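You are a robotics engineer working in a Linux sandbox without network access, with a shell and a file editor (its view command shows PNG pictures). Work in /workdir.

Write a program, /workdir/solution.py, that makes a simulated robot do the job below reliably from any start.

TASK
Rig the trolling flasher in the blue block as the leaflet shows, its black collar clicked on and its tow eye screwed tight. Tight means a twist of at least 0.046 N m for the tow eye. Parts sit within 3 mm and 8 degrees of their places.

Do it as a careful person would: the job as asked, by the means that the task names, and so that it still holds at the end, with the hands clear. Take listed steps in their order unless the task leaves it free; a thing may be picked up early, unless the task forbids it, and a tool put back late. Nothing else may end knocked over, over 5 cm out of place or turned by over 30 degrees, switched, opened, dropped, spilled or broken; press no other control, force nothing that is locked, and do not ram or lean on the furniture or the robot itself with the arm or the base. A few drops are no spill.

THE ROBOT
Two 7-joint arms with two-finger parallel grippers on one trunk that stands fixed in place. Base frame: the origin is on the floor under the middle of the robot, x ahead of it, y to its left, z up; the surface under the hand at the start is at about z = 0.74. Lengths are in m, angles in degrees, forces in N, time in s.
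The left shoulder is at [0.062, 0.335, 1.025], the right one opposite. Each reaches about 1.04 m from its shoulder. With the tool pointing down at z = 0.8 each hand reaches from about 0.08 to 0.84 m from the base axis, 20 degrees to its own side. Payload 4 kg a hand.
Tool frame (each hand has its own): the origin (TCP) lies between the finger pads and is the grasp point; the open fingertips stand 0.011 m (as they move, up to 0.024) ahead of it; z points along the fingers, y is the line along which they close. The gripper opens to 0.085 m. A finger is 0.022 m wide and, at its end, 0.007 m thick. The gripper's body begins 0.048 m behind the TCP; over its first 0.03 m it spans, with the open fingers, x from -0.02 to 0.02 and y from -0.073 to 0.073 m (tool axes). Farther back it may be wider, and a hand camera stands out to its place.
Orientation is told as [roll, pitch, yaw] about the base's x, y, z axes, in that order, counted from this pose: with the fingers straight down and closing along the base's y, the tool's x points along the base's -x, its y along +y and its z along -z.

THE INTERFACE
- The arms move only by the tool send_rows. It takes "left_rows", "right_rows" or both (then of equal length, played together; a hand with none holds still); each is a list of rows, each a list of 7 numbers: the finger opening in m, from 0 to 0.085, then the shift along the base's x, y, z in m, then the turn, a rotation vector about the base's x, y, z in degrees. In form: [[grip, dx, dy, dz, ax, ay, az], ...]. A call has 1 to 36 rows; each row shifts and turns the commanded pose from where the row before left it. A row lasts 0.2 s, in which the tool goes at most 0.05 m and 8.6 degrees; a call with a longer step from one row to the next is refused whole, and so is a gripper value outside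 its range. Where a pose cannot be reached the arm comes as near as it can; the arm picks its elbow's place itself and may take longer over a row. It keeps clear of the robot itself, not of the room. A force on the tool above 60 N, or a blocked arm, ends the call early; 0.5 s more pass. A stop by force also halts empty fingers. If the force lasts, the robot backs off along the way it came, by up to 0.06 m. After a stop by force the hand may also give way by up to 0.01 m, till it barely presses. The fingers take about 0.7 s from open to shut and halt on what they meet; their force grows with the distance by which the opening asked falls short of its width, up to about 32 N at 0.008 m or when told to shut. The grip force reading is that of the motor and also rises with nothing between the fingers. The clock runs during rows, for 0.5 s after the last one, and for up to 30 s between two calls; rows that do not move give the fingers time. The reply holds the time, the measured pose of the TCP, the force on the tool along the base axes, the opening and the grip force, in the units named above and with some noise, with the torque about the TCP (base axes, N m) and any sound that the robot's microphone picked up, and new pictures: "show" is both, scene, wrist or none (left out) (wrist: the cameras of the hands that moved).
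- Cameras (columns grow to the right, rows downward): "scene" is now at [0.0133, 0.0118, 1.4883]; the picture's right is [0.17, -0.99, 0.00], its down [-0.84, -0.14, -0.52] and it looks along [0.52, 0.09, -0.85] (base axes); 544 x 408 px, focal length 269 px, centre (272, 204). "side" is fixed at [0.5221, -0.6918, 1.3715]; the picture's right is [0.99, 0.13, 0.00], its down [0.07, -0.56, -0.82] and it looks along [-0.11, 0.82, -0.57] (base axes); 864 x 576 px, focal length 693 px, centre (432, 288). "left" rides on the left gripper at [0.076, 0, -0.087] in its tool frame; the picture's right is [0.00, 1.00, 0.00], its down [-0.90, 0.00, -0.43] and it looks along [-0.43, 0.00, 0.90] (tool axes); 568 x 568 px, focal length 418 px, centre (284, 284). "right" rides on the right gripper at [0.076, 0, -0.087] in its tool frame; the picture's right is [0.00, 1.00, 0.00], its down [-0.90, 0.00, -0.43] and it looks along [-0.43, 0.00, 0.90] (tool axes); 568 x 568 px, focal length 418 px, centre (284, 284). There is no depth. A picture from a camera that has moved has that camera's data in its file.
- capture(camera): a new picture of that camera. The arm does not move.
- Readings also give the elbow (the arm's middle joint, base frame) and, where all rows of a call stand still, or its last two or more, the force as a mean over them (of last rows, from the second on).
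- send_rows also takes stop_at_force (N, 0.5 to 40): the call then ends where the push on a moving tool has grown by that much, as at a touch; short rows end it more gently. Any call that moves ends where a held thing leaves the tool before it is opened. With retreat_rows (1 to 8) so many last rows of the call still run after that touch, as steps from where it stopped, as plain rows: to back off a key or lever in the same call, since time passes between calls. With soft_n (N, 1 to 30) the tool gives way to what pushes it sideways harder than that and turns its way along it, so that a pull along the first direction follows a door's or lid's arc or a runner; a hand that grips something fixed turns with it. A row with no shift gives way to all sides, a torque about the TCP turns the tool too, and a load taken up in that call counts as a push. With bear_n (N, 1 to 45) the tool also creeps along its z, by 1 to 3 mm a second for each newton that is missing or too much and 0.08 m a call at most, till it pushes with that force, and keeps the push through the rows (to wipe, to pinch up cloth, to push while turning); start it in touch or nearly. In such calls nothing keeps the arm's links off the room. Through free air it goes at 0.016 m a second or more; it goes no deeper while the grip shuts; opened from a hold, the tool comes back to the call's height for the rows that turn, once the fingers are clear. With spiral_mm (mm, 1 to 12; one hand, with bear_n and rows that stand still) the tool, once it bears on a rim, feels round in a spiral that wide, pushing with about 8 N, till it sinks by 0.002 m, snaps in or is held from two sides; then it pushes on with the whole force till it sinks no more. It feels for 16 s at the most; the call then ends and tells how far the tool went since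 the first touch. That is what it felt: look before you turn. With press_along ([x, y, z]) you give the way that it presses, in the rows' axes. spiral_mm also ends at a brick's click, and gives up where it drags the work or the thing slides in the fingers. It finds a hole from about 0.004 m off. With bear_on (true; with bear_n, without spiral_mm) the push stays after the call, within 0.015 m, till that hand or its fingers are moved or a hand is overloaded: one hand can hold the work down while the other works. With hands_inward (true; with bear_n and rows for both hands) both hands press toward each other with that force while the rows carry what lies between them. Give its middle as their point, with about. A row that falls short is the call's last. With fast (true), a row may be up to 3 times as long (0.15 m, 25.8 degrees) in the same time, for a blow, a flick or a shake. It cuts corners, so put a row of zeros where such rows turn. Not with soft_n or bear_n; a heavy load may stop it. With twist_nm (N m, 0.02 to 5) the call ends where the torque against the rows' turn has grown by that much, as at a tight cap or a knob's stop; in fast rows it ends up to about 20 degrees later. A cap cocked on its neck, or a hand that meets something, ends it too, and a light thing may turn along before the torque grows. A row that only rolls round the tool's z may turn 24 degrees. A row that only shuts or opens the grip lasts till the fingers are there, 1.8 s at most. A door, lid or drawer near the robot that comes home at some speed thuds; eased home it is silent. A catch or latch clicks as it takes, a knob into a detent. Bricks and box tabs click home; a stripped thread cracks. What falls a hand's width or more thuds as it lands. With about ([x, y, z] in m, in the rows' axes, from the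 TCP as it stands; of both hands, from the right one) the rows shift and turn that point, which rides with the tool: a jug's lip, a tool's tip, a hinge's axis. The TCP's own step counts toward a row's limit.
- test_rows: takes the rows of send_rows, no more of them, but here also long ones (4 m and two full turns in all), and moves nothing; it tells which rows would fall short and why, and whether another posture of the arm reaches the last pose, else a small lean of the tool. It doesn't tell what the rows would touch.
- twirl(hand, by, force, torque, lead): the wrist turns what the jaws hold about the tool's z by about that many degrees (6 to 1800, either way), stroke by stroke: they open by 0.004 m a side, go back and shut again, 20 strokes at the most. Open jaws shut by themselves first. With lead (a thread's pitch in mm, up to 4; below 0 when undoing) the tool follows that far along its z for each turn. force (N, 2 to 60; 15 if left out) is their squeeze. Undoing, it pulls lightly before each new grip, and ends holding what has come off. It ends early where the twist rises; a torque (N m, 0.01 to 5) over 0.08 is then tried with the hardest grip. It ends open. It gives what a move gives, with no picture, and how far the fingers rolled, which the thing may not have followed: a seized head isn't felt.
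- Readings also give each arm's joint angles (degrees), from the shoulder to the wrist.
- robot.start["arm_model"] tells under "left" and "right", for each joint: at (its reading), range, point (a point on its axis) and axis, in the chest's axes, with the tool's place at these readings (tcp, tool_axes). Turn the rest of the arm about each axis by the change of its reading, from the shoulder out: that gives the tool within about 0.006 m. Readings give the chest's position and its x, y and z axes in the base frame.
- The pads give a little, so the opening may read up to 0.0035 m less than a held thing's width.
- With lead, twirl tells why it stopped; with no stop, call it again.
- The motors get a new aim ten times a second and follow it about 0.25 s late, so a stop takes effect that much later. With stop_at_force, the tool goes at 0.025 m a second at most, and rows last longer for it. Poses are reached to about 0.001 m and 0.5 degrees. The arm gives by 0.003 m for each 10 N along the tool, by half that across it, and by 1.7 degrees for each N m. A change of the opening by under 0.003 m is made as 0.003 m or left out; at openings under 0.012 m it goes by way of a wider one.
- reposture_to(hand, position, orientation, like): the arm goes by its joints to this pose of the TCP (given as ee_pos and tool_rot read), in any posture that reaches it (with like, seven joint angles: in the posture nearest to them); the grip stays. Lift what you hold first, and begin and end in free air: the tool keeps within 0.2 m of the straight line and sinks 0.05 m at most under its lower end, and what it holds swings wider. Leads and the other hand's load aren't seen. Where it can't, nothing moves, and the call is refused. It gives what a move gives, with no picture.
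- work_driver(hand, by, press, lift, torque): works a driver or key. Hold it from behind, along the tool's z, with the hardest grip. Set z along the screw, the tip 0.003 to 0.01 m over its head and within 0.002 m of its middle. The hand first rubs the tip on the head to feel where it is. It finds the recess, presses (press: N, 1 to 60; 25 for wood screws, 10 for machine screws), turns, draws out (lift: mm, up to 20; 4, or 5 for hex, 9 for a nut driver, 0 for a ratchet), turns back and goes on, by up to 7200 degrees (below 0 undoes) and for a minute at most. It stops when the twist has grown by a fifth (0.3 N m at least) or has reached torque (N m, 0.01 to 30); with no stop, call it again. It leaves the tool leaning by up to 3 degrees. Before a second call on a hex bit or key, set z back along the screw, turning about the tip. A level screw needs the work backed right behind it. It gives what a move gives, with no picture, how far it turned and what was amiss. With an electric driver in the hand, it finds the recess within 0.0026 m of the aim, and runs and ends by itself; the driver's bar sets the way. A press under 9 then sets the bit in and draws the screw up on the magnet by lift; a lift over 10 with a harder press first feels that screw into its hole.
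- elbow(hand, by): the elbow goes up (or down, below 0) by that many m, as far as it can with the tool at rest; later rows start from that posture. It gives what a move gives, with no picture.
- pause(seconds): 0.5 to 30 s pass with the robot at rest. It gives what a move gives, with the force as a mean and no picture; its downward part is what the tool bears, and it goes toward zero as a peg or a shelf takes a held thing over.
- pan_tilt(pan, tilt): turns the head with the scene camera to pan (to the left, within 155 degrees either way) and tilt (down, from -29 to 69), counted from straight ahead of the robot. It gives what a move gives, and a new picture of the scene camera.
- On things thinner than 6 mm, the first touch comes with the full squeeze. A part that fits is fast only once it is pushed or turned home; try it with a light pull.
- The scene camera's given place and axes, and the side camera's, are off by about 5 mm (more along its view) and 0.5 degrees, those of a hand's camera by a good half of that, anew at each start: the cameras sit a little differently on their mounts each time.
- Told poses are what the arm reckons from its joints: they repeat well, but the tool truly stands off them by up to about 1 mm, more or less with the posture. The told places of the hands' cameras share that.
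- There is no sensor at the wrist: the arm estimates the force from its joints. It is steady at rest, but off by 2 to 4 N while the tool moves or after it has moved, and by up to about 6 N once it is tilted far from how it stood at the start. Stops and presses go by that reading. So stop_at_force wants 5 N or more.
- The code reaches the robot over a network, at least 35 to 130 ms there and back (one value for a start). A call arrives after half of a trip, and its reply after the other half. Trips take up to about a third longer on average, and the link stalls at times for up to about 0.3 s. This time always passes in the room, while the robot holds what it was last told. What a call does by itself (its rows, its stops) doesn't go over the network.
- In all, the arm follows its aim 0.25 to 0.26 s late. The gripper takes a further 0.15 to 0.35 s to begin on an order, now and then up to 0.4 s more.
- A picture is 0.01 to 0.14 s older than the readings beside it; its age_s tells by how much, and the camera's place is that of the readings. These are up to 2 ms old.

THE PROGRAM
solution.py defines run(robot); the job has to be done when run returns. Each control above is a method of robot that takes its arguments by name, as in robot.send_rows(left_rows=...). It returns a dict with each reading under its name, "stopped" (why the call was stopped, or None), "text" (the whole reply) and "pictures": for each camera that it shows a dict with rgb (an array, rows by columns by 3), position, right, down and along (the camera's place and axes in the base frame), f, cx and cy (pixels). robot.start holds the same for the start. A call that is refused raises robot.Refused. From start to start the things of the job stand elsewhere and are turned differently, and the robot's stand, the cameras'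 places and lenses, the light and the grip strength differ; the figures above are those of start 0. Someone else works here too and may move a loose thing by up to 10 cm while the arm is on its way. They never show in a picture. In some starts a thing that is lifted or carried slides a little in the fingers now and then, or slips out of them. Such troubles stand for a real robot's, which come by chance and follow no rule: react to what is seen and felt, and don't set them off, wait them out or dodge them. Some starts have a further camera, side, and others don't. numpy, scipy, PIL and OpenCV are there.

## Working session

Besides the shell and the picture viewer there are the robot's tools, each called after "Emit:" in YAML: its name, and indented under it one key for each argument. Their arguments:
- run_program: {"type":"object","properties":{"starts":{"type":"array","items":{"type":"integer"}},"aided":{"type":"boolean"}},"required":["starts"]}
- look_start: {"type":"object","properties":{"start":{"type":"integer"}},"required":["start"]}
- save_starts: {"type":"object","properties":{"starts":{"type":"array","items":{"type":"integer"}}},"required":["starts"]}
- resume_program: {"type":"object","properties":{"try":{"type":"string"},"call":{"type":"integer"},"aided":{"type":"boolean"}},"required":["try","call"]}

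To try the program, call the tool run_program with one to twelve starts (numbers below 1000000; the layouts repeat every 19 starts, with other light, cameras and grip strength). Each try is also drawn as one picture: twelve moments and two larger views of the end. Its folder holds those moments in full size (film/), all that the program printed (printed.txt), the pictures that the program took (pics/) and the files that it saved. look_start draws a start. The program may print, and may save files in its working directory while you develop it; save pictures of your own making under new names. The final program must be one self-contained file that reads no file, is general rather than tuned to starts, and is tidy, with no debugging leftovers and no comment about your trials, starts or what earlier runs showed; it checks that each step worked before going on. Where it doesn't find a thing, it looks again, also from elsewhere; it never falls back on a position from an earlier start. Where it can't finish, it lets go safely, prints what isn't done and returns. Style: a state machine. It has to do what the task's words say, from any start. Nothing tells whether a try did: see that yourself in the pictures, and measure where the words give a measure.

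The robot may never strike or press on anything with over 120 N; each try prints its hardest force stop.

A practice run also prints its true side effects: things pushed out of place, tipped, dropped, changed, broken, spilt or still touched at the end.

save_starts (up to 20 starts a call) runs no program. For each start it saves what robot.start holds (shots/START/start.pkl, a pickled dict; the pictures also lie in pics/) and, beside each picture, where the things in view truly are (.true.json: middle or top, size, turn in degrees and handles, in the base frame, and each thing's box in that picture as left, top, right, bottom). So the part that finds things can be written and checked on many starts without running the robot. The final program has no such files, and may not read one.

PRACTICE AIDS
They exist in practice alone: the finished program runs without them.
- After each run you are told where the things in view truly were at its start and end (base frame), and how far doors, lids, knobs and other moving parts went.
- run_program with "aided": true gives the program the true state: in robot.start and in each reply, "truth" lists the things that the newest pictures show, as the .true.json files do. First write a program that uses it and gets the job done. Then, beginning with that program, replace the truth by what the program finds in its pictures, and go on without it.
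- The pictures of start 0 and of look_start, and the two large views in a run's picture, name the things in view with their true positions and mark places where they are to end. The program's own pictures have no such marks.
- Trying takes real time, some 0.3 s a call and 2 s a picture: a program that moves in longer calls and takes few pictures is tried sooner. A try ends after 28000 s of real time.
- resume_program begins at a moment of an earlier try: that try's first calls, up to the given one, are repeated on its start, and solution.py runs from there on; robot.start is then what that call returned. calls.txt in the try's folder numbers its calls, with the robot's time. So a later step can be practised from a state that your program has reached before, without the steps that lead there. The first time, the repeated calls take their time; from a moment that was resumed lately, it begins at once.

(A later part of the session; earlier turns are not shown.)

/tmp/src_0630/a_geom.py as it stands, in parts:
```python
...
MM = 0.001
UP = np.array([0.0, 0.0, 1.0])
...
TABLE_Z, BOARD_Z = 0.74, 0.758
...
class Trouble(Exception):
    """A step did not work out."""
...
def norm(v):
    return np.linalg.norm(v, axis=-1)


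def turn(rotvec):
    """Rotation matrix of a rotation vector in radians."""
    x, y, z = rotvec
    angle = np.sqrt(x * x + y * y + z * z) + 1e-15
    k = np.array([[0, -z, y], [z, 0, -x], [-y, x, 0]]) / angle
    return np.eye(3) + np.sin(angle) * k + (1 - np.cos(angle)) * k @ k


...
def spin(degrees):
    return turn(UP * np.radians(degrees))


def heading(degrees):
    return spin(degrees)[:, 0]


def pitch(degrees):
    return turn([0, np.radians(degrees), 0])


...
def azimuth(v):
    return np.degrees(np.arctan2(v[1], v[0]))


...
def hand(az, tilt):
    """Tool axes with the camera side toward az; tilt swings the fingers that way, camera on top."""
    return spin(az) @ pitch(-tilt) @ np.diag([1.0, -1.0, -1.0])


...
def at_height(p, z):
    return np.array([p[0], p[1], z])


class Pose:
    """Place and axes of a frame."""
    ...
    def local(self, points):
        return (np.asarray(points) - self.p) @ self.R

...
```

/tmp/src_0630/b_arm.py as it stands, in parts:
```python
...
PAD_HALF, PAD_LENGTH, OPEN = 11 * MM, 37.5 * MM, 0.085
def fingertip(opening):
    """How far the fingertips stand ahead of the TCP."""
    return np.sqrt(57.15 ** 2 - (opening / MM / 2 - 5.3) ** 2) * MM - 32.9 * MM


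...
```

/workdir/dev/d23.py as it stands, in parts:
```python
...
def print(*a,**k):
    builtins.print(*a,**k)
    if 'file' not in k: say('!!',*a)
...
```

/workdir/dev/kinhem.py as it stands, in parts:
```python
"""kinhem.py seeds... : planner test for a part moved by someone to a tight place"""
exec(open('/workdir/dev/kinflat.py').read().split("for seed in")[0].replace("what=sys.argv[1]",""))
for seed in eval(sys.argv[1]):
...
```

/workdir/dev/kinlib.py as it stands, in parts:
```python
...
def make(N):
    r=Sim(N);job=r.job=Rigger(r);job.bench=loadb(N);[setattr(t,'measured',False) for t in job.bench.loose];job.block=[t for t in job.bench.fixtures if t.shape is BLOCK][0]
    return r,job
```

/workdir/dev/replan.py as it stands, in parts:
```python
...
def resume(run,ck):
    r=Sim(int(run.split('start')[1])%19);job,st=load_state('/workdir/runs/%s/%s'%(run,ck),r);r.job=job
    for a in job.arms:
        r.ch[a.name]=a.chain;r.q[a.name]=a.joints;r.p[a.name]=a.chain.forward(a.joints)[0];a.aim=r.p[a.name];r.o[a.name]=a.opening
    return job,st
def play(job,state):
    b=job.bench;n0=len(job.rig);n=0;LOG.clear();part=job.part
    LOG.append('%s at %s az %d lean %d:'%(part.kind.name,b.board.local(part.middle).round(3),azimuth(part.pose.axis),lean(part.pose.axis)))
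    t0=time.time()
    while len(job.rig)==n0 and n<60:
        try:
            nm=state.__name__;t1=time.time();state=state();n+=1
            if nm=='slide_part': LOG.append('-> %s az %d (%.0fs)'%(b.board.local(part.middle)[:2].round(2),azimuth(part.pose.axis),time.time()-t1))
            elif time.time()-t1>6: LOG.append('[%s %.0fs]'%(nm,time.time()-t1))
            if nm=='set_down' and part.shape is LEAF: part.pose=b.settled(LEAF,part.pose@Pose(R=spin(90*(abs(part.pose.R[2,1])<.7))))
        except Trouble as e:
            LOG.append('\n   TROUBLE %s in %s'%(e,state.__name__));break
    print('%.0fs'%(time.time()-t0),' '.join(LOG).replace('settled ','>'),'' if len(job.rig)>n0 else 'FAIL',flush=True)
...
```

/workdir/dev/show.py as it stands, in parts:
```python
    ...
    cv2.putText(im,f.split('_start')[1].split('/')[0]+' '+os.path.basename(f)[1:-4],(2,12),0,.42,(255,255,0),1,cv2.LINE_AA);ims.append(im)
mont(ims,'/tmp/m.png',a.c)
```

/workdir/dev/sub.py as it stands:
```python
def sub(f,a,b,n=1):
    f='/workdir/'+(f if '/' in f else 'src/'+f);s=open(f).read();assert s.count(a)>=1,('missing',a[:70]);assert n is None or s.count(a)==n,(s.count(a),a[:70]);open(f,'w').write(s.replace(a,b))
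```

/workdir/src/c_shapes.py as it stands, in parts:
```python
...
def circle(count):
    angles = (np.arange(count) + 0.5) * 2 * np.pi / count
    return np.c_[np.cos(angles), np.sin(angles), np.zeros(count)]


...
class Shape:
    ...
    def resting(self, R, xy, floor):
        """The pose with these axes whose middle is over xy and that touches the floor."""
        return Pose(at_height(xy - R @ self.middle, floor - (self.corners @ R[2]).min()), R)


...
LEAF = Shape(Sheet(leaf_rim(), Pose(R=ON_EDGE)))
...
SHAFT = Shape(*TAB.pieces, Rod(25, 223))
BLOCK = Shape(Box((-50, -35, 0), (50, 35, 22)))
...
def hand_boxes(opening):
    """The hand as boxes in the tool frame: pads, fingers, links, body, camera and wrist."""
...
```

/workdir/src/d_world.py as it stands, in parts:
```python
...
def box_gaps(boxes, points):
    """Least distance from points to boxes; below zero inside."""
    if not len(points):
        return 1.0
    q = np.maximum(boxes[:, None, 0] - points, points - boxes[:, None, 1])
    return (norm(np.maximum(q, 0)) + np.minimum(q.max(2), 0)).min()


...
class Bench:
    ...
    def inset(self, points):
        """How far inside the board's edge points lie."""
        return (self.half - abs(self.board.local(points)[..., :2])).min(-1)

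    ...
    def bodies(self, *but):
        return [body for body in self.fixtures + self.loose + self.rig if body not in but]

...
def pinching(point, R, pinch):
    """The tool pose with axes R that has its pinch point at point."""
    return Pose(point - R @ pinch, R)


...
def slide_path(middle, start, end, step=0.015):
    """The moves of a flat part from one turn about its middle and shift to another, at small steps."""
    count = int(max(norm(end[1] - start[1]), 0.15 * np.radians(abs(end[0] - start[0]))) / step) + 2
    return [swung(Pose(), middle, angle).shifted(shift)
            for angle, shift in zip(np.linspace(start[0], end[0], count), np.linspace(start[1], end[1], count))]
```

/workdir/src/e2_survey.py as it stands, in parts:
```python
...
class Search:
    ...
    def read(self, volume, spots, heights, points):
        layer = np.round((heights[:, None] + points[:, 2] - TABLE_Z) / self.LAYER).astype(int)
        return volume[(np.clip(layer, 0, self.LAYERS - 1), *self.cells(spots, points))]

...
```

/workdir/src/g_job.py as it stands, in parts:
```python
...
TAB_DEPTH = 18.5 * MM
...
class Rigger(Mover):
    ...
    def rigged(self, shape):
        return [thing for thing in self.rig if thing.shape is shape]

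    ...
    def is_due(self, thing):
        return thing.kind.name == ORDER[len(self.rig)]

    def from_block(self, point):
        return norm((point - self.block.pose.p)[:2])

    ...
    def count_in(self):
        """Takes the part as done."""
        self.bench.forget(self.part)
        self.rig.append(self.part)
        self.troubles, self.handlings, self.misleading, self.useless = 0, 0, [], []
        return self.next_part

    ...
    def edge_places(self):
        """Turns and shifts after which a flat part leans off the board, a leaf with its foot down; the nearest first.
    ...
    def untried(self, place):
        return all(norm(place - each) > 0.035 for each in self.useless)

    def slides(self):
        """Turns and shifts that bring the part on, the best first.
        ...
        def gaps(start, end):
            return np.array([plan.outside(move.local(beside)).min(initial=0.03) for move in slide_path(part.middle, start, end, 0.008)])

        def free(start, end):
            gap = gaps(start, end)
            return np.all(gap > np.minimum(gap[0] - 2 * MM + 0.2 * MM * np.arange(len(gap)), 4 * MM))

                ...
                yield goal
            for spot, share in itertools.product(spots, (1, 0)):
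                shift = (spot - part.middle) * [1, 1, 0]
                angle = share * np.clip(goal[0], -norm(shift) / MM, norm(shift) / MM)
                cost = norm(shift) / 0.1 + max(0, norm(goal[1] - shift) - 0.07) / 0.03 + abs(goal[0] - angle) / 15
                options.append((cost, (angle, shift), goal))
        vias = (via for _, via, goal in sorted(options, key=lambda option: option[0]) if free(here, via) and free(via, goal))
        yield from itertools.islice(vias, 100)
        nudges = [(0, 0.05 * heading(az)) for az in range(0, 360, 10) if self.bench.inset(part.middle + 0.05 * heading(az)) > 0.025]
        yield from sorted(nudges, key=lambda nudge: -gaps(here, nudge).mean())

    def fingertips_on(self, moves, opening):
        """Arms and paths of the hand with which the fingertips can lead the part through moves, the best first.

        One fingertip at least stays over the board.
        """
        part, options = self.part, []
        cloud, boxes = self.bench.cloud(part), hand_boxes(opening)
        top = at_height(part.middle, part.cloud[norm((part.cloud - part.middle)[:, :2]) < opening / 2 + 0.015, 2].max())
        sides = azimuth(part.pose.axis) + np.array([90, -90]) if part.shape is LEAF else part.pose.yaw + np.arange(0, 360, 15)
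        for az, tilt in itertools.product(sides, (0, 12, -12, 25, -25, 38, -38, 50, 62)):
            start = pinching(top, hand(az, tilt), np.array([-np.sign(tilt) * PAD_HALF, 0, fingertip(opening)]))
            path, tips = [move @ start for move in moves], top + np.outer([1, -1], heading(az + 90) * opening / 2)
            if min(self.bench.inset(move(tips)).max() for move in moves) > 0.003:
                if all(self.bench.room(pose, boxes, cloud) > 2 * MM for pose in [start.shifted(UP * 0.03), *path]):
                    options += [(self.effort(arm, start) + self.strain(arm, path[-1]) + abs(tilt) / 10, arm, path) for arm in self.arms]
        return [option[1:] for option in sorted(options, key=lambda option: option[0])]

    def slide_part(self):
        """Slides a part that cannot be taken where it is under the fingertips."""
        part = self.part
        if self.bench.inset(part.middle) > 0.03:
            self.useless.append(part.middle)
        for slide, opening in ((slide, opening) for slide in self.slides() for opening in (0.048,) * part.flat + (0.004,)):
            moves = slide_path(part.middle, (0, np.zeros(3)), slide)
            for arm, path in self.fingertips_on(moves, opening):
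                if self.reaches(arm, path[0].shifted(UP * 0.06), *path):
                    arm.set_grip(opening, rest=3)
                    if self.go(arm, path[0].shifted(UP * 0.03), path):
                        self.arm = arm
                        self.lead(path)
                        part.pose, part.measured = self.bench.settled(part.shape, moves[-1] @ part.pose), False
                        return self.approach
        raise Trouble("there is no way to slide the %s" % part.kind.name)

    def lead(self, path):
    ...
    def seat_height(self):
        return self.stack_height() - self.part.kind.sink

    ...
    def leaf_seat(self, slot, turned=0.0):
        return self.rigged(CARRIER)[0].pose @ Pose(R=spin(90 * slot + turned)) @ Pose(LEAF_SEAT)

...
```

```bash
cd /workdir; python3 - <<E
exec(open('/workdir/dev/replan.py').read().split('if __name__')[0])
job,st=resume('023_start77','ck_0361.st');job.part.measured=True;b=job.bench;part=job.part
S=list(job.slides());print(len(S))
for s in S[::12]:
    moves=slide_path(part.middle,(0,np.zeros(3)),s);print(s,len(job.fingertips_on(moves,.048)),len(job.fingertips_on(moves,.004)))
cloud=b.cloud(part)
top=part.middle+UP*.001
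for o in (.048,.004):
  boxes=hand_boxes(o)
  for az in azimuth(part.pose.axis)+np.array([90,-90]):
    for tilt in (0,12,-12,25,-25):
        start = pinching(top, hand(az, tilt), np.array([-np.sign(tilt) * PAD_HALF, 0, fingertip(o)]))
        print(o,round(az),tilt,[round(box_gaps(boxes[k:k+1],start.local(cloud))*1000,1) for k in range(0,11)])
E
```

```text
124
(np.float64(97.52722718755251), array([-0.1011, -0.0434, -0.    ])) 0 0
(np.float64(82.39828953998618), array([-0.0781, -0.0262, -0.    ])) 0 0
(np.float64(71.58798718545509), array([-0.0666, -0.0262, -0.    ])) 0 0
(np.float64(61.03033425611257), array([-0.0551, -0.0262, -0.    ])) 0 0
(np.float64(44.53200579959715), array([-0.0436, -0.0089, -0.    ])) 0 0
(np.float64(0.0), array([-0.0551,  0.0083, -0.    ])) 0 0
(np.float64(0.0), array([-0.1126, -0.0262, -0.    ])) 0 0
(np.float64(0.0), array([-0.1011,  0.0256, -0.    ])) 0 0
(0, array([-0.0433, -0.025 ,  0.    ])) 0 0
(0, array([-0.0087,  0.0492,  0.    ])) 0 0
(0, array([0.0321, 0.0383, 0.    ])) 0 0
0.048 82 0 [np.float64(0.1), np.float64(3.6), np.float64(8.9), np.float64(31.5), np.float64(16.9), np.float64(23.4), np.float64(20.4), np.float64(32.0), np.float64(57.6), np.float64(105.6), np.float64(90.4)]
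0.048 82 12 [np.float64(0.3), np.float64(4.1), np.float64(11.3), np.float64(30.0), np.float64(16.1), np.float64(22.8), np.float64(21.6), np.float64(31.0), np.float64(55.5), np.float64(98.3), np.float64(78.4)]
0.048 82 -12 [np.float64(-1.5), np.float64(4.6), np.float64(12.0), np.float64(28.6), np.float64(17.6), np.float64(23.9), np.float64(21.3), np.float64(29.1), np.float64(54.2), np.float64(99.0), np.float64(98.1)]
0.048 82 25 [np.float64(0.6), np.float64(4.3), np.float64(7.7), np.float64(24.7), np.float64(17.2), np.float64(23.7), np.float64(24.1), np.float64(25.9), np.float64(49.5), np.float64(83.4), np.float64(62.1)]
0.048 82 -25 [np.float64(-0.3), np.float64(5.0), np.float64(8.6), np.float64(23.5), np.float64(17.8), np.float64(24.1), np.float64(19.7), np.float64(24.5), np.float64(48.5), np.float64(83.8), np.float64(99.8)]
0.048 -98 0 [np.float64(16.9), np.float64(23.4), np.float64(20.4), np.float64(32.0), np.float64(0.1), np.float64(3.6), np.float64(8.9), np.float64(31.5), np.float64(57.6), np.float64(105.6), np.float64(90.0)]
0.048 -98 12 [np.float64(17.6), np.float64(23.9), np.float64(21.3), np.float64(29.1), np.float64(-1.5), np.float64(4.6), np.float64(12.0), np.float64(28.6), np.float64(54.2), np.float64(99.0), np.float64(78.9)]
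0.048 -98 -12 [np.float64(16.1), np.float64(22.8), np.float64(21.6), np.float64(31.0), np.float64(0.3), np.float64(4.1), np.float64(11.3), np.float64(30.0), np.float64(55.5), np.float64(98.3), np.float64(96.7)]
0.048 -98 25 [np.float64(17.8), np.float64(24.1), np.float64(19.7), np.float64(24.5), np.float64(-0.3), np.float64(5.0), np.float64(8.6), np.float64(23.5), np.float64(48.5), np.float64(83.8), np.float64(63.1)]
0.048 -98 -25 [np.float64(17.2), np.float64(23.7), np.float64(24.1), np.float64(25.9), np.float64(0.6), np.float64(4.3), np.float64(7.7), np.float64(24.7), np.float64(49.5), np.float64(83.4), np.float64(100.9)]
0.004 82 0 [np.float64(0.4), np.float64(2.3), np.float64(7.2), np.float64(31.5), np.float64(0.5), np.float64(3.2), np.float64(7.0), np.float64(31.9), np.float64(60.6), np.float64(108.6), np.float64(93.4)]
0.004 82 12 [np.float64(-3.2), np.float64(0.2), np.float64(10.5), np.float64(30.0), np.float64(-2.8), np.float64(2.1), np.float64(10.3), np.float64(30.5), np.float64(58.5), np.float64(101.2), np.float64(81.4)]
0.004 82 -12 [np.float64(0.3), np.float64(2.1), np.float64(10.5), np.float64(28.6), np.float64(1.3), np.float64(4.9), np.float64(9.3), np.float64(29.0), np.float64(57.2), np.float64(101.9), np.float64(101.1)]
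0.004 82 25 [np.float64(-2.0), np.float64(1.1), np.float64(8.4), np.float64(24.7), np.float64(-2.6), np.float64(2.3), np.float64(11.2), np.float64(25.1), np.float64(52.5), np.float64(86.2), np.float64(65.1)]
0.004 82 -25 [np.float64(1.0), np.float64(3.4), np.float64(5.8), np.float64(23.5), np.float64(1.6), np.float64(5.5), np.float64(4.5), np.float64(24.2), np.float64(51.5), np.float64(86.7), np.float64(102.4)]
0.004 -98 0 [np.float64(0.5), np.float64(3.2), np.float64(7.0), np.float64(31.9), np.float64(0.4), np.float64(2.3), np.float64(7.2), np.float64(31.5), np.float64(60.6), np.float64(108.6), np.float64(93.0)]
0.004 -98 12 [np.float64(1.3), np.float64(4.9), np.float64(9.3), np.float64(29.0), np.float64(0.3), np.float64(2.1), np.float64(10.5), np.float64(28.6), np.float64(57.2), np.float64(101.9), np.float64(81.9)]
0.004 -98 -12 [np.float64(-2.8), np.float64(2.1), np.float64(10.3), np.float64(30.5), np.float64(-3.2), np.float64(0.2), np.float64(10.5), np.float64(30.0), np.float64(58.5), np.float64(101.2), np.float64(99.7)]
0.004 -98 25 [np.float64(1.6), np.float64(5.5), np.float64(4.5), np.float64(24.2), np.float64(1.0), np.float64(3.4), np.float64(5.8), np.float64(23.5), np.float64(51.5), np.float64(86.7), np.float64(66.1)]
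0.004 -98 -25 [np.float64(-2.6), np.float64(2.3), np.float64(11.2), np.float64(25.1), np.float64(-2.0), np.float64(1.1), np.float64(8.4), np.float64(24.7), np.float64(52.5), np.float64(86.2), np.float64(103.8)]
```

```bash
cd /workdir; cat > /tmp/e.py <<'E'
import sys;sys.path.insert(0,'/workdir/dev')
from sub import sub
sub('g_job.py','''        cloud, boxes = self.bench.cloud(part), hand_boxes(opening)
        top = at_height(part.middle, part.cloud[norm((part.cloud - part.middle)[:, :2]) < opening / 2 + 0.015, 2].max())
''','''        top = at_height(part.middle, part.cloud[norm((part.cloud - part.middle)[:, :2]) < opening / 2 + 0.008, 2].max())
        cloud, boxes = self.bench.cloud(part), hand_boxes(opening)
        cloud = cloud[cloud[:, 2] > top[2] + 2.5 * MM * part.flat]
''')
E
python3 /tmp/e.py;  python3 - <<E
exec(open('/workdir/dev/replan.py').read().split('if __name__')[0])
job,st=resume('023_start77','ck_0361.st');job.part.measured=True;print(st.__name__)
play(job,job.approach)
E
cat > dev/kinflat.py <<'E'
"""kinflat.py leaf|star|shaft|steep|base seeds... : planner test for a dropped flat part"""
exec(open('/workdir/dev/replan.py').read().split('if __name__')[0])
what=sys.argv[1]
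def forward(job,n):
    while len(job.rig)<n:
        due=sorted([t for t in job.bench.loose if job.is_due(t)],key=lambda t:-job.from_block(t.middle))[0];job.part=due
        if due.shape is SHAFT: due.pose=Pose(job.block.pose(UP*(BLOCK.height-TAB_DEPTH)),job.block.pose.R);job.shaft=due
        elif due.shape is LEAF: due.slot=len(job.rigged(LEAF));due.pose=job.leaf_seat(due.slot)
        else: due.pose=Pose(job.shaft.pose(UP*job.seat_height()),job.block.pose.R)
        job.count_in()
for seed in map(int,sys.argv[2:]):
    rng=np.random.default_rng(seed);r,job=make(seed%19);b=job.bench
    forward(job,{'star':4,'shaft':0}.get(what,9+int(rng.integers(4))));n0=len(job.rig)
    part=sorted([t for t in b.loose if job.is_due(t)],key=lambda t:-job.from_block(t.middle))[0];src=part.middle;part.fallen=True
    for _ in range(9999):
        s=rng.uniform(0,1)**2;xy=src*(1-s)+job.block.pose.p*s+np.r_[rng.normal(0,.04,2),0];z=BOARD_Z
        R={'leaf':spin(rng.uniform(0,360))@pitch(90)@spin(rng.choice([90,-90])),'star':spin(rng.uniform(0,90)),'shaft':spin(rng.normal(-90,25))@pitch(91)@spin(90+rng.uniform(-42,42)),
           'steep':spin(rng.uniform(0,360))@turn([rng.uniform(-.7,.7),0,0])@pitch(rng.uniform(40,140)),'base':spin(rng.normal(0,5)+rng.choice([0,180]))@pitch(90)@spin(rng.choice([90,-90]))}[what]
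        if what=='base': xy=src+[rng.normal(0,.008),rng.choice([-.0225,.0225]),0];z+=.006
        part.pose=part.shape.resting(R,xy,z);c=b.cloud(part);c=c[c[:,2]>BOARD_Z+.0085*(what=='base')]
        if b.inset(xy)>.012 and cKDTree(c).query(part.cloud)[0].min()>(.002 if what=='base' else .005) and job.from_block(xy)>.07: break
    job.part=part;job.arm=job.arms[0];print(seed,'n=%d'%n0,end=' ');play(job,job.approach)
E
(python3 dev/kinflat.py base 1 2 3 4 5 6 7 8 > /tmp/o1 &  python3 dev/kinflat.py star 1 2 3 4 5 6 7 8 9 10 > /tmp/o2; wait); cat /tmp/o1 /tmp/o2
```

```text
recover
26s leaf at [ 0.067 -0.25   0.007] az -7 lean 90: touch r(-97,0) -> [-0.03 -0.29] az 89 (10s) touch r(0,12) -> [-0.01 -0.34] az 89 (10s) touch r(0,0) -> [-0.01 -0.39] az 89 (1s) shut r(89,-2) in 1.0 r(91,66) shut r(1,-7) in 1.0 r(120,-8) turned -30 r(90,-8) 
1 n=10 8s leaf at [ 0.074 -0.299  0.006] az -177 lean 89: touch r(92,0) -> [ 0.16 -0.29] az 179 (2s) shut r(0,10) in 1.0 r(-90,-60) shut r(179,-7) in 1.0 r(-90,-7) 
2 n=12 7s leaf at [ 0.07  -0.163  0.006] az 178 lean 89: touch r(88,0) -> [ 0.16 -0.17] az 179 (2s) shut r(0,10) in 1.0 r(-91,-60) shut r(178,-7) in 1.0 r(0,-8) 
3 n=12 25s leaf at [ 0.07  -0.208  0.006] az -1 lean 89: touch r(-91,0) -> [-0.07 -0.24] az 89 (10s) touch r(0,0) -> [-0.08 -0.33] az 89 (9s) touch r(0,0) -> [-0.08 -0.39] az 89 (1s) shut r(89,4) in 1.0 r(89,76) shut r(179,-7) in 1.0 r(0,-8) 
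4 n=11 334s leaf at [ 0.079 -0.208  0.006] az -172 lean 89: touch r(-82,-24) -> [ 0.08 -0.26] az -172 (25s) touch r(-82,-24) -> [ 0.08 -0.21] az -172 (47s) touch r(-82,-37) -> [ 0.07 -0.26] az -172 (40s) touch r(-82,0) -> [ 0.08 -0.31] az -172 (42s) touch r(-82,0) -> [ 0.08 -0.26] az -172 (36s) touch r(-82,0) -> [ 0.08 -0.31] az -172 (36s) touch r(-82,0) -> [ 0.08 -0.26] az -172 (34s) touch r(-82,0) -> [ 0.08 -0.31] az -172 (35s) touch r(-82,0) -> [ 0.08 -0.26] az -172 (33s) 
   TROUBLE the leaf does not come to lie as it should in approach FAIL
5 n=11 25s leaf at [ 0.088 -0.253  0.006] az -6 lean 89: touch r(83,0) -> [-0.02 -0.26] az -6 (10s) touch r(83,0) -> [ 0.03 -0.34] az 89 (8s) touch r(0,0) -> [ 0.03 -0.39] az 89 (1s) shut r(89,-3) in 1.0 r(90,67) shut r(-179,-7) in 1.0 r(-90,-7) turned -15 r(-105,-7) 
6 n=10 18s leaf at [ 0.078 -0.299  0.006] az 174 lean 89: touch r(84,0) -> [-0.08 -0.28] az 89 (13s) touch r(0,-11) -> [-0.08 -0.39] az 89 (1s) shut r(-90,3) in 1.0 r(-89,-67) shut r(0,-8) in 1.0 r(0,-7) 
7 n=12 9s leaf at [ 0.068 -0.207  0.006] az -178 lean 89: touch r(91,0) -> [ 0.16 -0.21] az 179 (2s) shut r(0,10) in 1.0 r(-90,-60) shut r(179,-7) in 1.0 r(0,-8) 
8 n=11 38s leaf at [ 0.088 -0.208  0.006] az 0 lean 89: touch r(89,0) -> [ 0.04 -0.21] az 0 (20s) touch r(-90,-11) -> [-0.01 -0.33] az 89 (11s) touch r(0,-11) -> [-0.01 -0.39] az 89 (2s) shut r(-90,3) in 1.0 r(-90,-68) shut r(179,-7) in 1.0 r(0,-7) 
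1 n=4 5s disc star at [ 0.034  0.213 -0.   ] az 0 lean 0: touch l(-73,0) -> [0.09 0.21] az 53 (3s) touch l(-60,0) -> [0.16 0.3 ] az 0 (1s) shut l(0,32) >l(0,52) 
2 n=4 52s disc star at [ 0.037  0.167 -0.   ] az 0 lean 0: touch l(-69,0) -> [-0.03  0.28] az 53 (4s) touch l(-54,0) -> [-0.    0.33] az 0 (2s) touch l(-54,0) -> [-0.02  0.28] az 53 (9s) touch l(-54,0) -> [-0.03  0.21] az 0 (3s) touch l(-54,0) -> [-0.03  0.14] az 53 (4s) touch l(-54,0) -> [-0.02  0.19] az 0 (8s) touch l(-54,0) -> [0.03 0.19] az 53 (8s) touch l(-54,0) -> [0.08 0.19] az 0 (8s) touch l(-54,0) -> [0.03 0.19] az 53 (8s) 
   TROUBLE the disc star does not come to lie as it should in approach FAIL
3 n=4 4s disc star at [ 0.008  0.175 -0.   ] az 0 lean 0: touch r(47,24) -> [0.1  0.21] az 53 (2s) touch l(-75,0) -> [0.16 0.23] az 0 (1s) shut l(0,33) >l(-90,52) 
4 n=4 9s disc star at [ 0.118  0.24  -0.   ] az 0 lean 0: touch r(78,25) -> [0.1  0.19] az 53 (2s) touch r(75,24) -> [-0.03  0.24] az 0 (4s) touch r(90,24) -> [-0.06  0.33] az 53 (1s) touch l(0,-24) -> [-0.06  0.39] az 90 (0s) shut r(90,32) >r(90,51) 
5 n=4 4s disc star at [ 0.044  0.236 -0.   ] az 0 lean 0: touch l(-56,0) -> [0.07 0.21] az 53 (2s) touch l(-60,0) -> [0.16 0.26] az 0 (1s) shut l(0,33) >l(-90,52) 
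6 n=4 3s disc star at [-0.048  0.251 -0.   ] az 0 lean 0: touch l(29,-11) -> [-0.05  0.33] az 53 (2s) touch l(29,-11) -> [-0.04  0.39] az 89 (0s) shut l(89,32) >l(-90,51) 
7 n=4 60s disc star at [ 0.03   0.224 -0.   ] az 0 lean 0: touch l(44,0) -> [-0.01  0.19] az 53 (3s) touch l(-15,-11) -> [-0.08  0.17] az 0 (4s) touch l(29,-24) -> [-0.06  0.22] az 53 (8s) touch l(-15,-24) -> [-0.11  0.24] az 0 (7s) touch r(89,37) -> [-0.12  0.2 ] az 53 (7s) touch r(89,37) -> [-0.07  0.2 ] az 0 (8s) touch r(89,37) -> [-0.1   0.24] az 53 (7s) touch r(89,37) -> [-0.12  0.2 ] az 0 (7s) touch r(89,37) -> [-0.07  0.2 ] az 53 (7s) 
   TROUBLE the disc star does not come to lie as it should in approach FAIL
8 n=4 4s disc star at [ 0.123  0.229 -0.   ] az 0 lean 0: touch r(70,24) -> [0.12 0.22] az 53 (1s) touch r(75,24) -> [0.16 0.23] az 0 (1s) shut r(0,33) >r(89,52) 
9 n=4 1s disc star at [-0.012  0.293 -0.   ] az 0 lean 0: touch l(-37,0) -> [-0.02  0.39] az 90 (1s) shut l(90,32) >l(0,51) 
10 n=4 5s disc star at [-0.006  0.155 -0.   ] az 0 lean 0: touch l(17,0) -> [0.12 0.22] az 53 (3s) touch l(-59,0) -> [0.16 0.26] az 0 (1s) shut l(0,33) >l(0,51) 
```

```bash
cd /workdir; cat > /tmp/d.py <<'E'
src=open('/workdir/dev/kinflat.py').read()
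exec(src.replace("play(job,job.approach)","part.measured=True"))
print([(t.kind.name,b.board.local(t.middle).round(3),t.fallen) for t in b.loose])
print([(round(a),s.round(3)) for a,s in itertools.islice(job.edge_places(),8)])
S=list(job.slides());print(len(S))
for s in S[:3]+S[3::10]:
    moves=slide_path(part.middle,(0,np.zeros(3)),s);print(round(s[0]),s[1].round(3),len(job.fingertips_on(moves,.048)),len(job.fingertips_on(moves,.004)))
im=np.full((900,1500,3),255,np.uint8)
def px(p): q=b.board.local(p);return (750-q[:,1]*1800).astype(int),(500-q[:,0]*1800).astype(int)
for body,col in [(x,(0,0,0)) for x in b.bodies(part)]+[(part,(255,0,0))]:
    c=body.cloud
    for u,v,z in zip(*px(c),c[:,2]): cv2.circle(im,(u,v),1,col if z<.79 else (0,150,255),-1)
for u,v in zip(*px(b.rim)): cv2.circle(im,(u,v),1,(0,160,0),-1)
cv2.imwrite('/tmp/m.png',im[...,::-1])
E
python3 /tmp/d.py base 4
```

```text
4 n=11 [('leaf hood', array([-0.036, -0.302,  0.009]), False), ('red bead', array([-0.12 , -0.016,  0.006]), False), ('green bead', array([ 0.123, -0.068,  0.006]), False), ('leaf', array([ 0.076, -0.185,  0.046]), False), ('leaf', array([ 0.079, -0.208,  0.006]), True), ('tow eye', array([ 0.129, -0.152,  0.006]), False), ('nose cone', array([-0.095, -0.22 ,  0.008]), False)]
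[(-8, array([ 0.085,  0.001, -0.   ])), (-8, array([ 0.085, -0.02 , -0.   ])), (-8, array([ 0.085,  0.022, -0.   ])), (-8, array([ 0.085, -0.041, -0.   ])), (-8, array([ 0.085, -0.062, -0.   ])), (-8, array([ 0.085, -0.083, -0.   ])), (-8, array([ 0.085, -0.104, -0.   ])), (-8, array([ 0.085,  0.106, -0.   ]))]
39
-8 [ 0.085  0.001 -0.   ] 0 0
-8 [ 0.036  0.001 -0.   ] 0 0
-8 [ 0.036  0.001 -0.   ] 0 0
-8 [ 0.036  0.001 -0.   ] 0 0
0 [0.043 0.025 0.   ] 0 0
0 [-0.017 -0.047  0.   ] 0 0
0 [0.017 0.047 0.   ] 0 0
```

View /tmp/m.png

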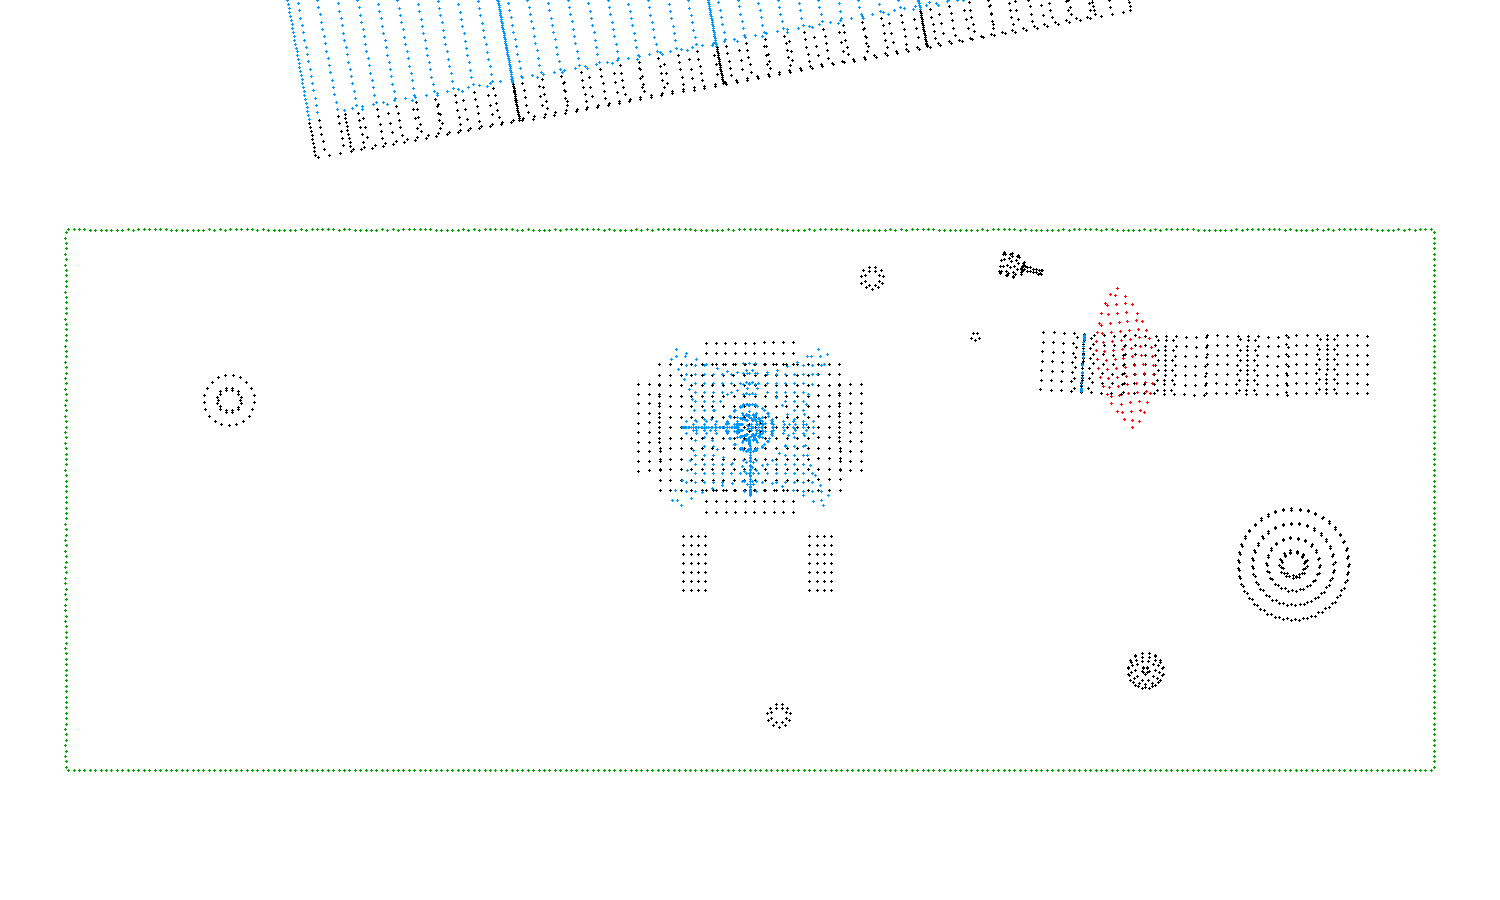

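```bash
cd /workdir; cat > /tmp/e.py <<'E'
import sys;sys.path.insert(0,'/workdir/dev')
from sub import sub
sub('g_job.py','''        nudges = [(0, 0.05 * heading(az)) for az in range(0, 360, 10) if self.bench.inset(part.middle + 0.05 * heading(az)) > 0.025]
        yield from sorted(nudges, key=lambda nudge: -gaps(here, nudge).mean())
''','''        for nudge in sorted([(0, shift) for shift in circle(36) * 0.05], key=lambda nudge: -gaps(here, nudge).mean()):
            if self.bench.inset(part.middle + nudge[1]) > 0.025 and self.untried(part.middle + nudge[1]):
                if gaps(here, nudge).min() > gaps(here, here)[0] - 3 * MM or free(here, nudge):
                    yield nudge
''')
sub('g_job.py','''        """Slides a part that cannot be taken where it is under the fingertips."""''','''        """Slides a part that cannot be taken where it is under the fingertips; failing that, takes its neighbour away."""''')
sub('g_job.py','''        raise Trouble("there is no way to slide the %s" % part.kind.name)
''','''        near = [thing for thing in self.bench.loose if thing is not part and not thing.kind.perch and norm(thing.middle - part.middle) < 0.17]
        if not near:
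            raise Trouble("there is no way to slide the %s" % part.kind.name)
        self.part, self.useless = min(near, key=lambda thing: norm(thing.middle - part.middle)), []
        return self.approach
''')
E
python3 /tmp/e.py; sed -i "s/.get(what,9+int(rng.integers(4)))/.get(what,12)/" dev/kinflat.py; sed -i 's/while len(job.rig)==n0 and n<60:/while len(job.rig)==n0 and n<90:/; s/LOG.append(.\\n   TROUBLE %s in %s.%(e,state.__name__));break/LOG.append("\\n   TROUBLE %s in %s"%(e,state.__name__));tr+=1;state=job.next_part\n            if tr>1: break/; s/    t0=time.time()$/    t0=time.time();tr=0/' dev/replan.py
(python3 dev/kinflat.py base 4 9 10 11 12 13 14 15 16 17 18 19 > /tmp/o1; python3 dev/kinflat.py steep 1 2 3 4 5 6 >> /tmp/o1) &  python3 dev/kinflat.py star 2 7 11 12 13 14 15 16 17 18 19 > /tmp/o2; wait; cat /tmp/o1 /tmp/o2
```

```text
Still running in the background as job /tmp/bash_jobs.1000/bf20893d4b64 (pid 26103).
```

```bash
cat /tmp/bash_jobs.1000/bf20893d4b64/rc 2>/dev/null; echo ---; cat /tmp/o1 | cut -c1-220 | tail -40; echo ---; cat /tmp/o2 | cut -c1-220 | tail -30; ps aux | grep python | head
```

```text
---
4 n=12 7s leaf at [ 0.08  -0.207  0.006] az -172 lean 89: touch r(-82,0) -> [ 0.16 -0.21] az -179 (2s) shut r(0,11) in 1.0 r(-90,-59) shut r(0,-8) in 1.0 r(0,-8) 
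9 n=12 443s leaf at [ 0.095 -0.208  0.006] az -172 lean 89: -> [ 0.1  -0.21] az -172 (18s) shut r(-47,52) set down r(-30,49) -> [ 0.1  -0.21] az -172 (27s) [approach 12s] [approach 12s] shut r(-55,-7) set down r(56,61) -
   TROUBLE the leaf does not come to lie as it should in approach -> [ 0.1  -0.21] az -172 (29s) shut r(54,0) set down r(54,-2) -> [ 0.1  -0.21] az -172 (28s) shut r(54,0) set down r(54,-2) -> [ 0.1  -0.21] az -172 (28s)
   TROUBLE the tow eye does not come to lie as it should in approach FAIL
10 n=12 30s leaf at [ 0.075 -0.162  0.006] az 175 lean 89: touch r(85,12) -> [-0.06 -0.14] az 90 (13s) touch r(0,0) -> [-0.07 -0.33] az 90 (10s) touch r(0,0) -> [-0.08 -0.39] az 90 (1s) shut r(90,-2) in 1.0 r(89,67) shut
---
2 n=4 29s disc star at [ 0.067  0.157 -0.   ] az 0 lean 0: touch l(-73,0) -> [-0.03  0.28] az 53 (4s) touch l(-58,0) -> [-0.    0.33] az 0 (2s) -> [-0.    0.33] az 0 (7s) shut r(91,52) set down r(90,53) shut l(-75,52) se
7 n=4 39s disc star at [ 0.061  0.165 -0.   ] az 0 lean 0: touch l(-26,0) -> [0.06 0.21] az 53 (1s) touch l(-60,0) -> [0.16 0.23] az 0 (1s) shut l(0,33) [thread 34s] back l(-90,51) shut l(-90,51) >l(-89,51) 
11 n=4 5s disc star at [ 0.032  0.141 -0.   ] az 0 lean 0: touch r(72,11) -> [0.09 0.16] az 53 (2s) touch r(59,11) -> [0.16 0.15] az 0 (1s) shut r(0,32) >r(89,52) 
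12 n=4 2s disc star at [ 0.128  0.301 -0.   ] az 0 lean 0: touch l(-44,0) -> [0.16 0.3 ] az 0 (0s) shut l(0,32) >l(-90,52) 
13 n=4 149s disc star at [-0.079  0.112 -0.   ] az 0 lean 0: touch r(55,12) -> [-0.06  0.16] az 53 (8s) touch r(70,24) -> [-0.09  0.2 ] az 0 (8s) touch r(85,24) -> [-0.12  0.16] az 53 (8s) touch r(85,11) -> [-0.12  0.11]
   TROUBLE the disc star does not come to lie as it should in approach touch l(-49,-11) -> [-0.08  0.21] az 0 (7s) touch l(-79,-24) -> [-0.12  0.23] az 53 (7s) -> [-0.12  0.23] az 53 (5s) shut r(89,52) set down r(107,49)
   TROUBLE the collar does not come to lie as it should in approach FAIL
14 n=4 56s disc star at [ 0.049  0.22  -0.   ] az 0 lean 0: touch r(70,12) -> [0.01 0.18] az 53 (7s) touch r(85,11) -> [0.02 0.13] az 0 (7s) -> [0.02 0.13] az 0 (5s) shut l(-90,51) set down l(-116,50) shut l(-105,51) set
15 n=4 1s disc star at [ 0.003  0.351 -0.   ] az 0 lean 0: touch l(-39,0) -> [0.   0.39] az 89 (0s) shut l(89,32) >l(-90,51) 
16 n=4 22s disc star at [ 0.106  0.229 -0.   ] az 0 lean 0: -> [0.11 0.23] az 0 (7s) shut r(29,51) set down r(151,49) touch l(25,0) -> [0.1  0.19] az 53 (2s) touch l(-75,0) -> [0.16 0.23] az 0 (1s) shut l(0,32) >l(-90,52
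17 n=4 21s disc star at [ 0.114  0.142 -0.   ] az 0 lean 0: touch l(26,0) -> [0.1  0.19] az 53 (2s) touch l(0,0) -> [0.11 0.24] az 0 (2s) touch l(0,0) -> [0.12 0.29] az 53 (8s) touch l(0,0) -> [0.12 0.34] az 0 (8s) touch
18 n=4 27s disc star at [ 0.024  0.15  -0.   ] az 0 lean 0: touch l(-79,0) -> [-0.02  0.14] az 53 (8s) touch l(-79,-11) -> [-0.07  0.16] az 0 (7s) touch l(-79,-11) -> [-0.09  0.11] az 53 (7s) touch l(-79,-24) -> [-0.12  
19 n=4 4s disc star at [ 0.129  0.213 -0.   ] az 0 lean 0: touch l(-35,0) -> [0.12 0.24] az 53 (2s) touch l(-52,0) -> [0.16 0.23] az 0 (1s) shut l(0,32) >l(0,52) 
agent    26141  0.0  0.0   4320  2640 ?        S    11:56   0:00 grep python
```

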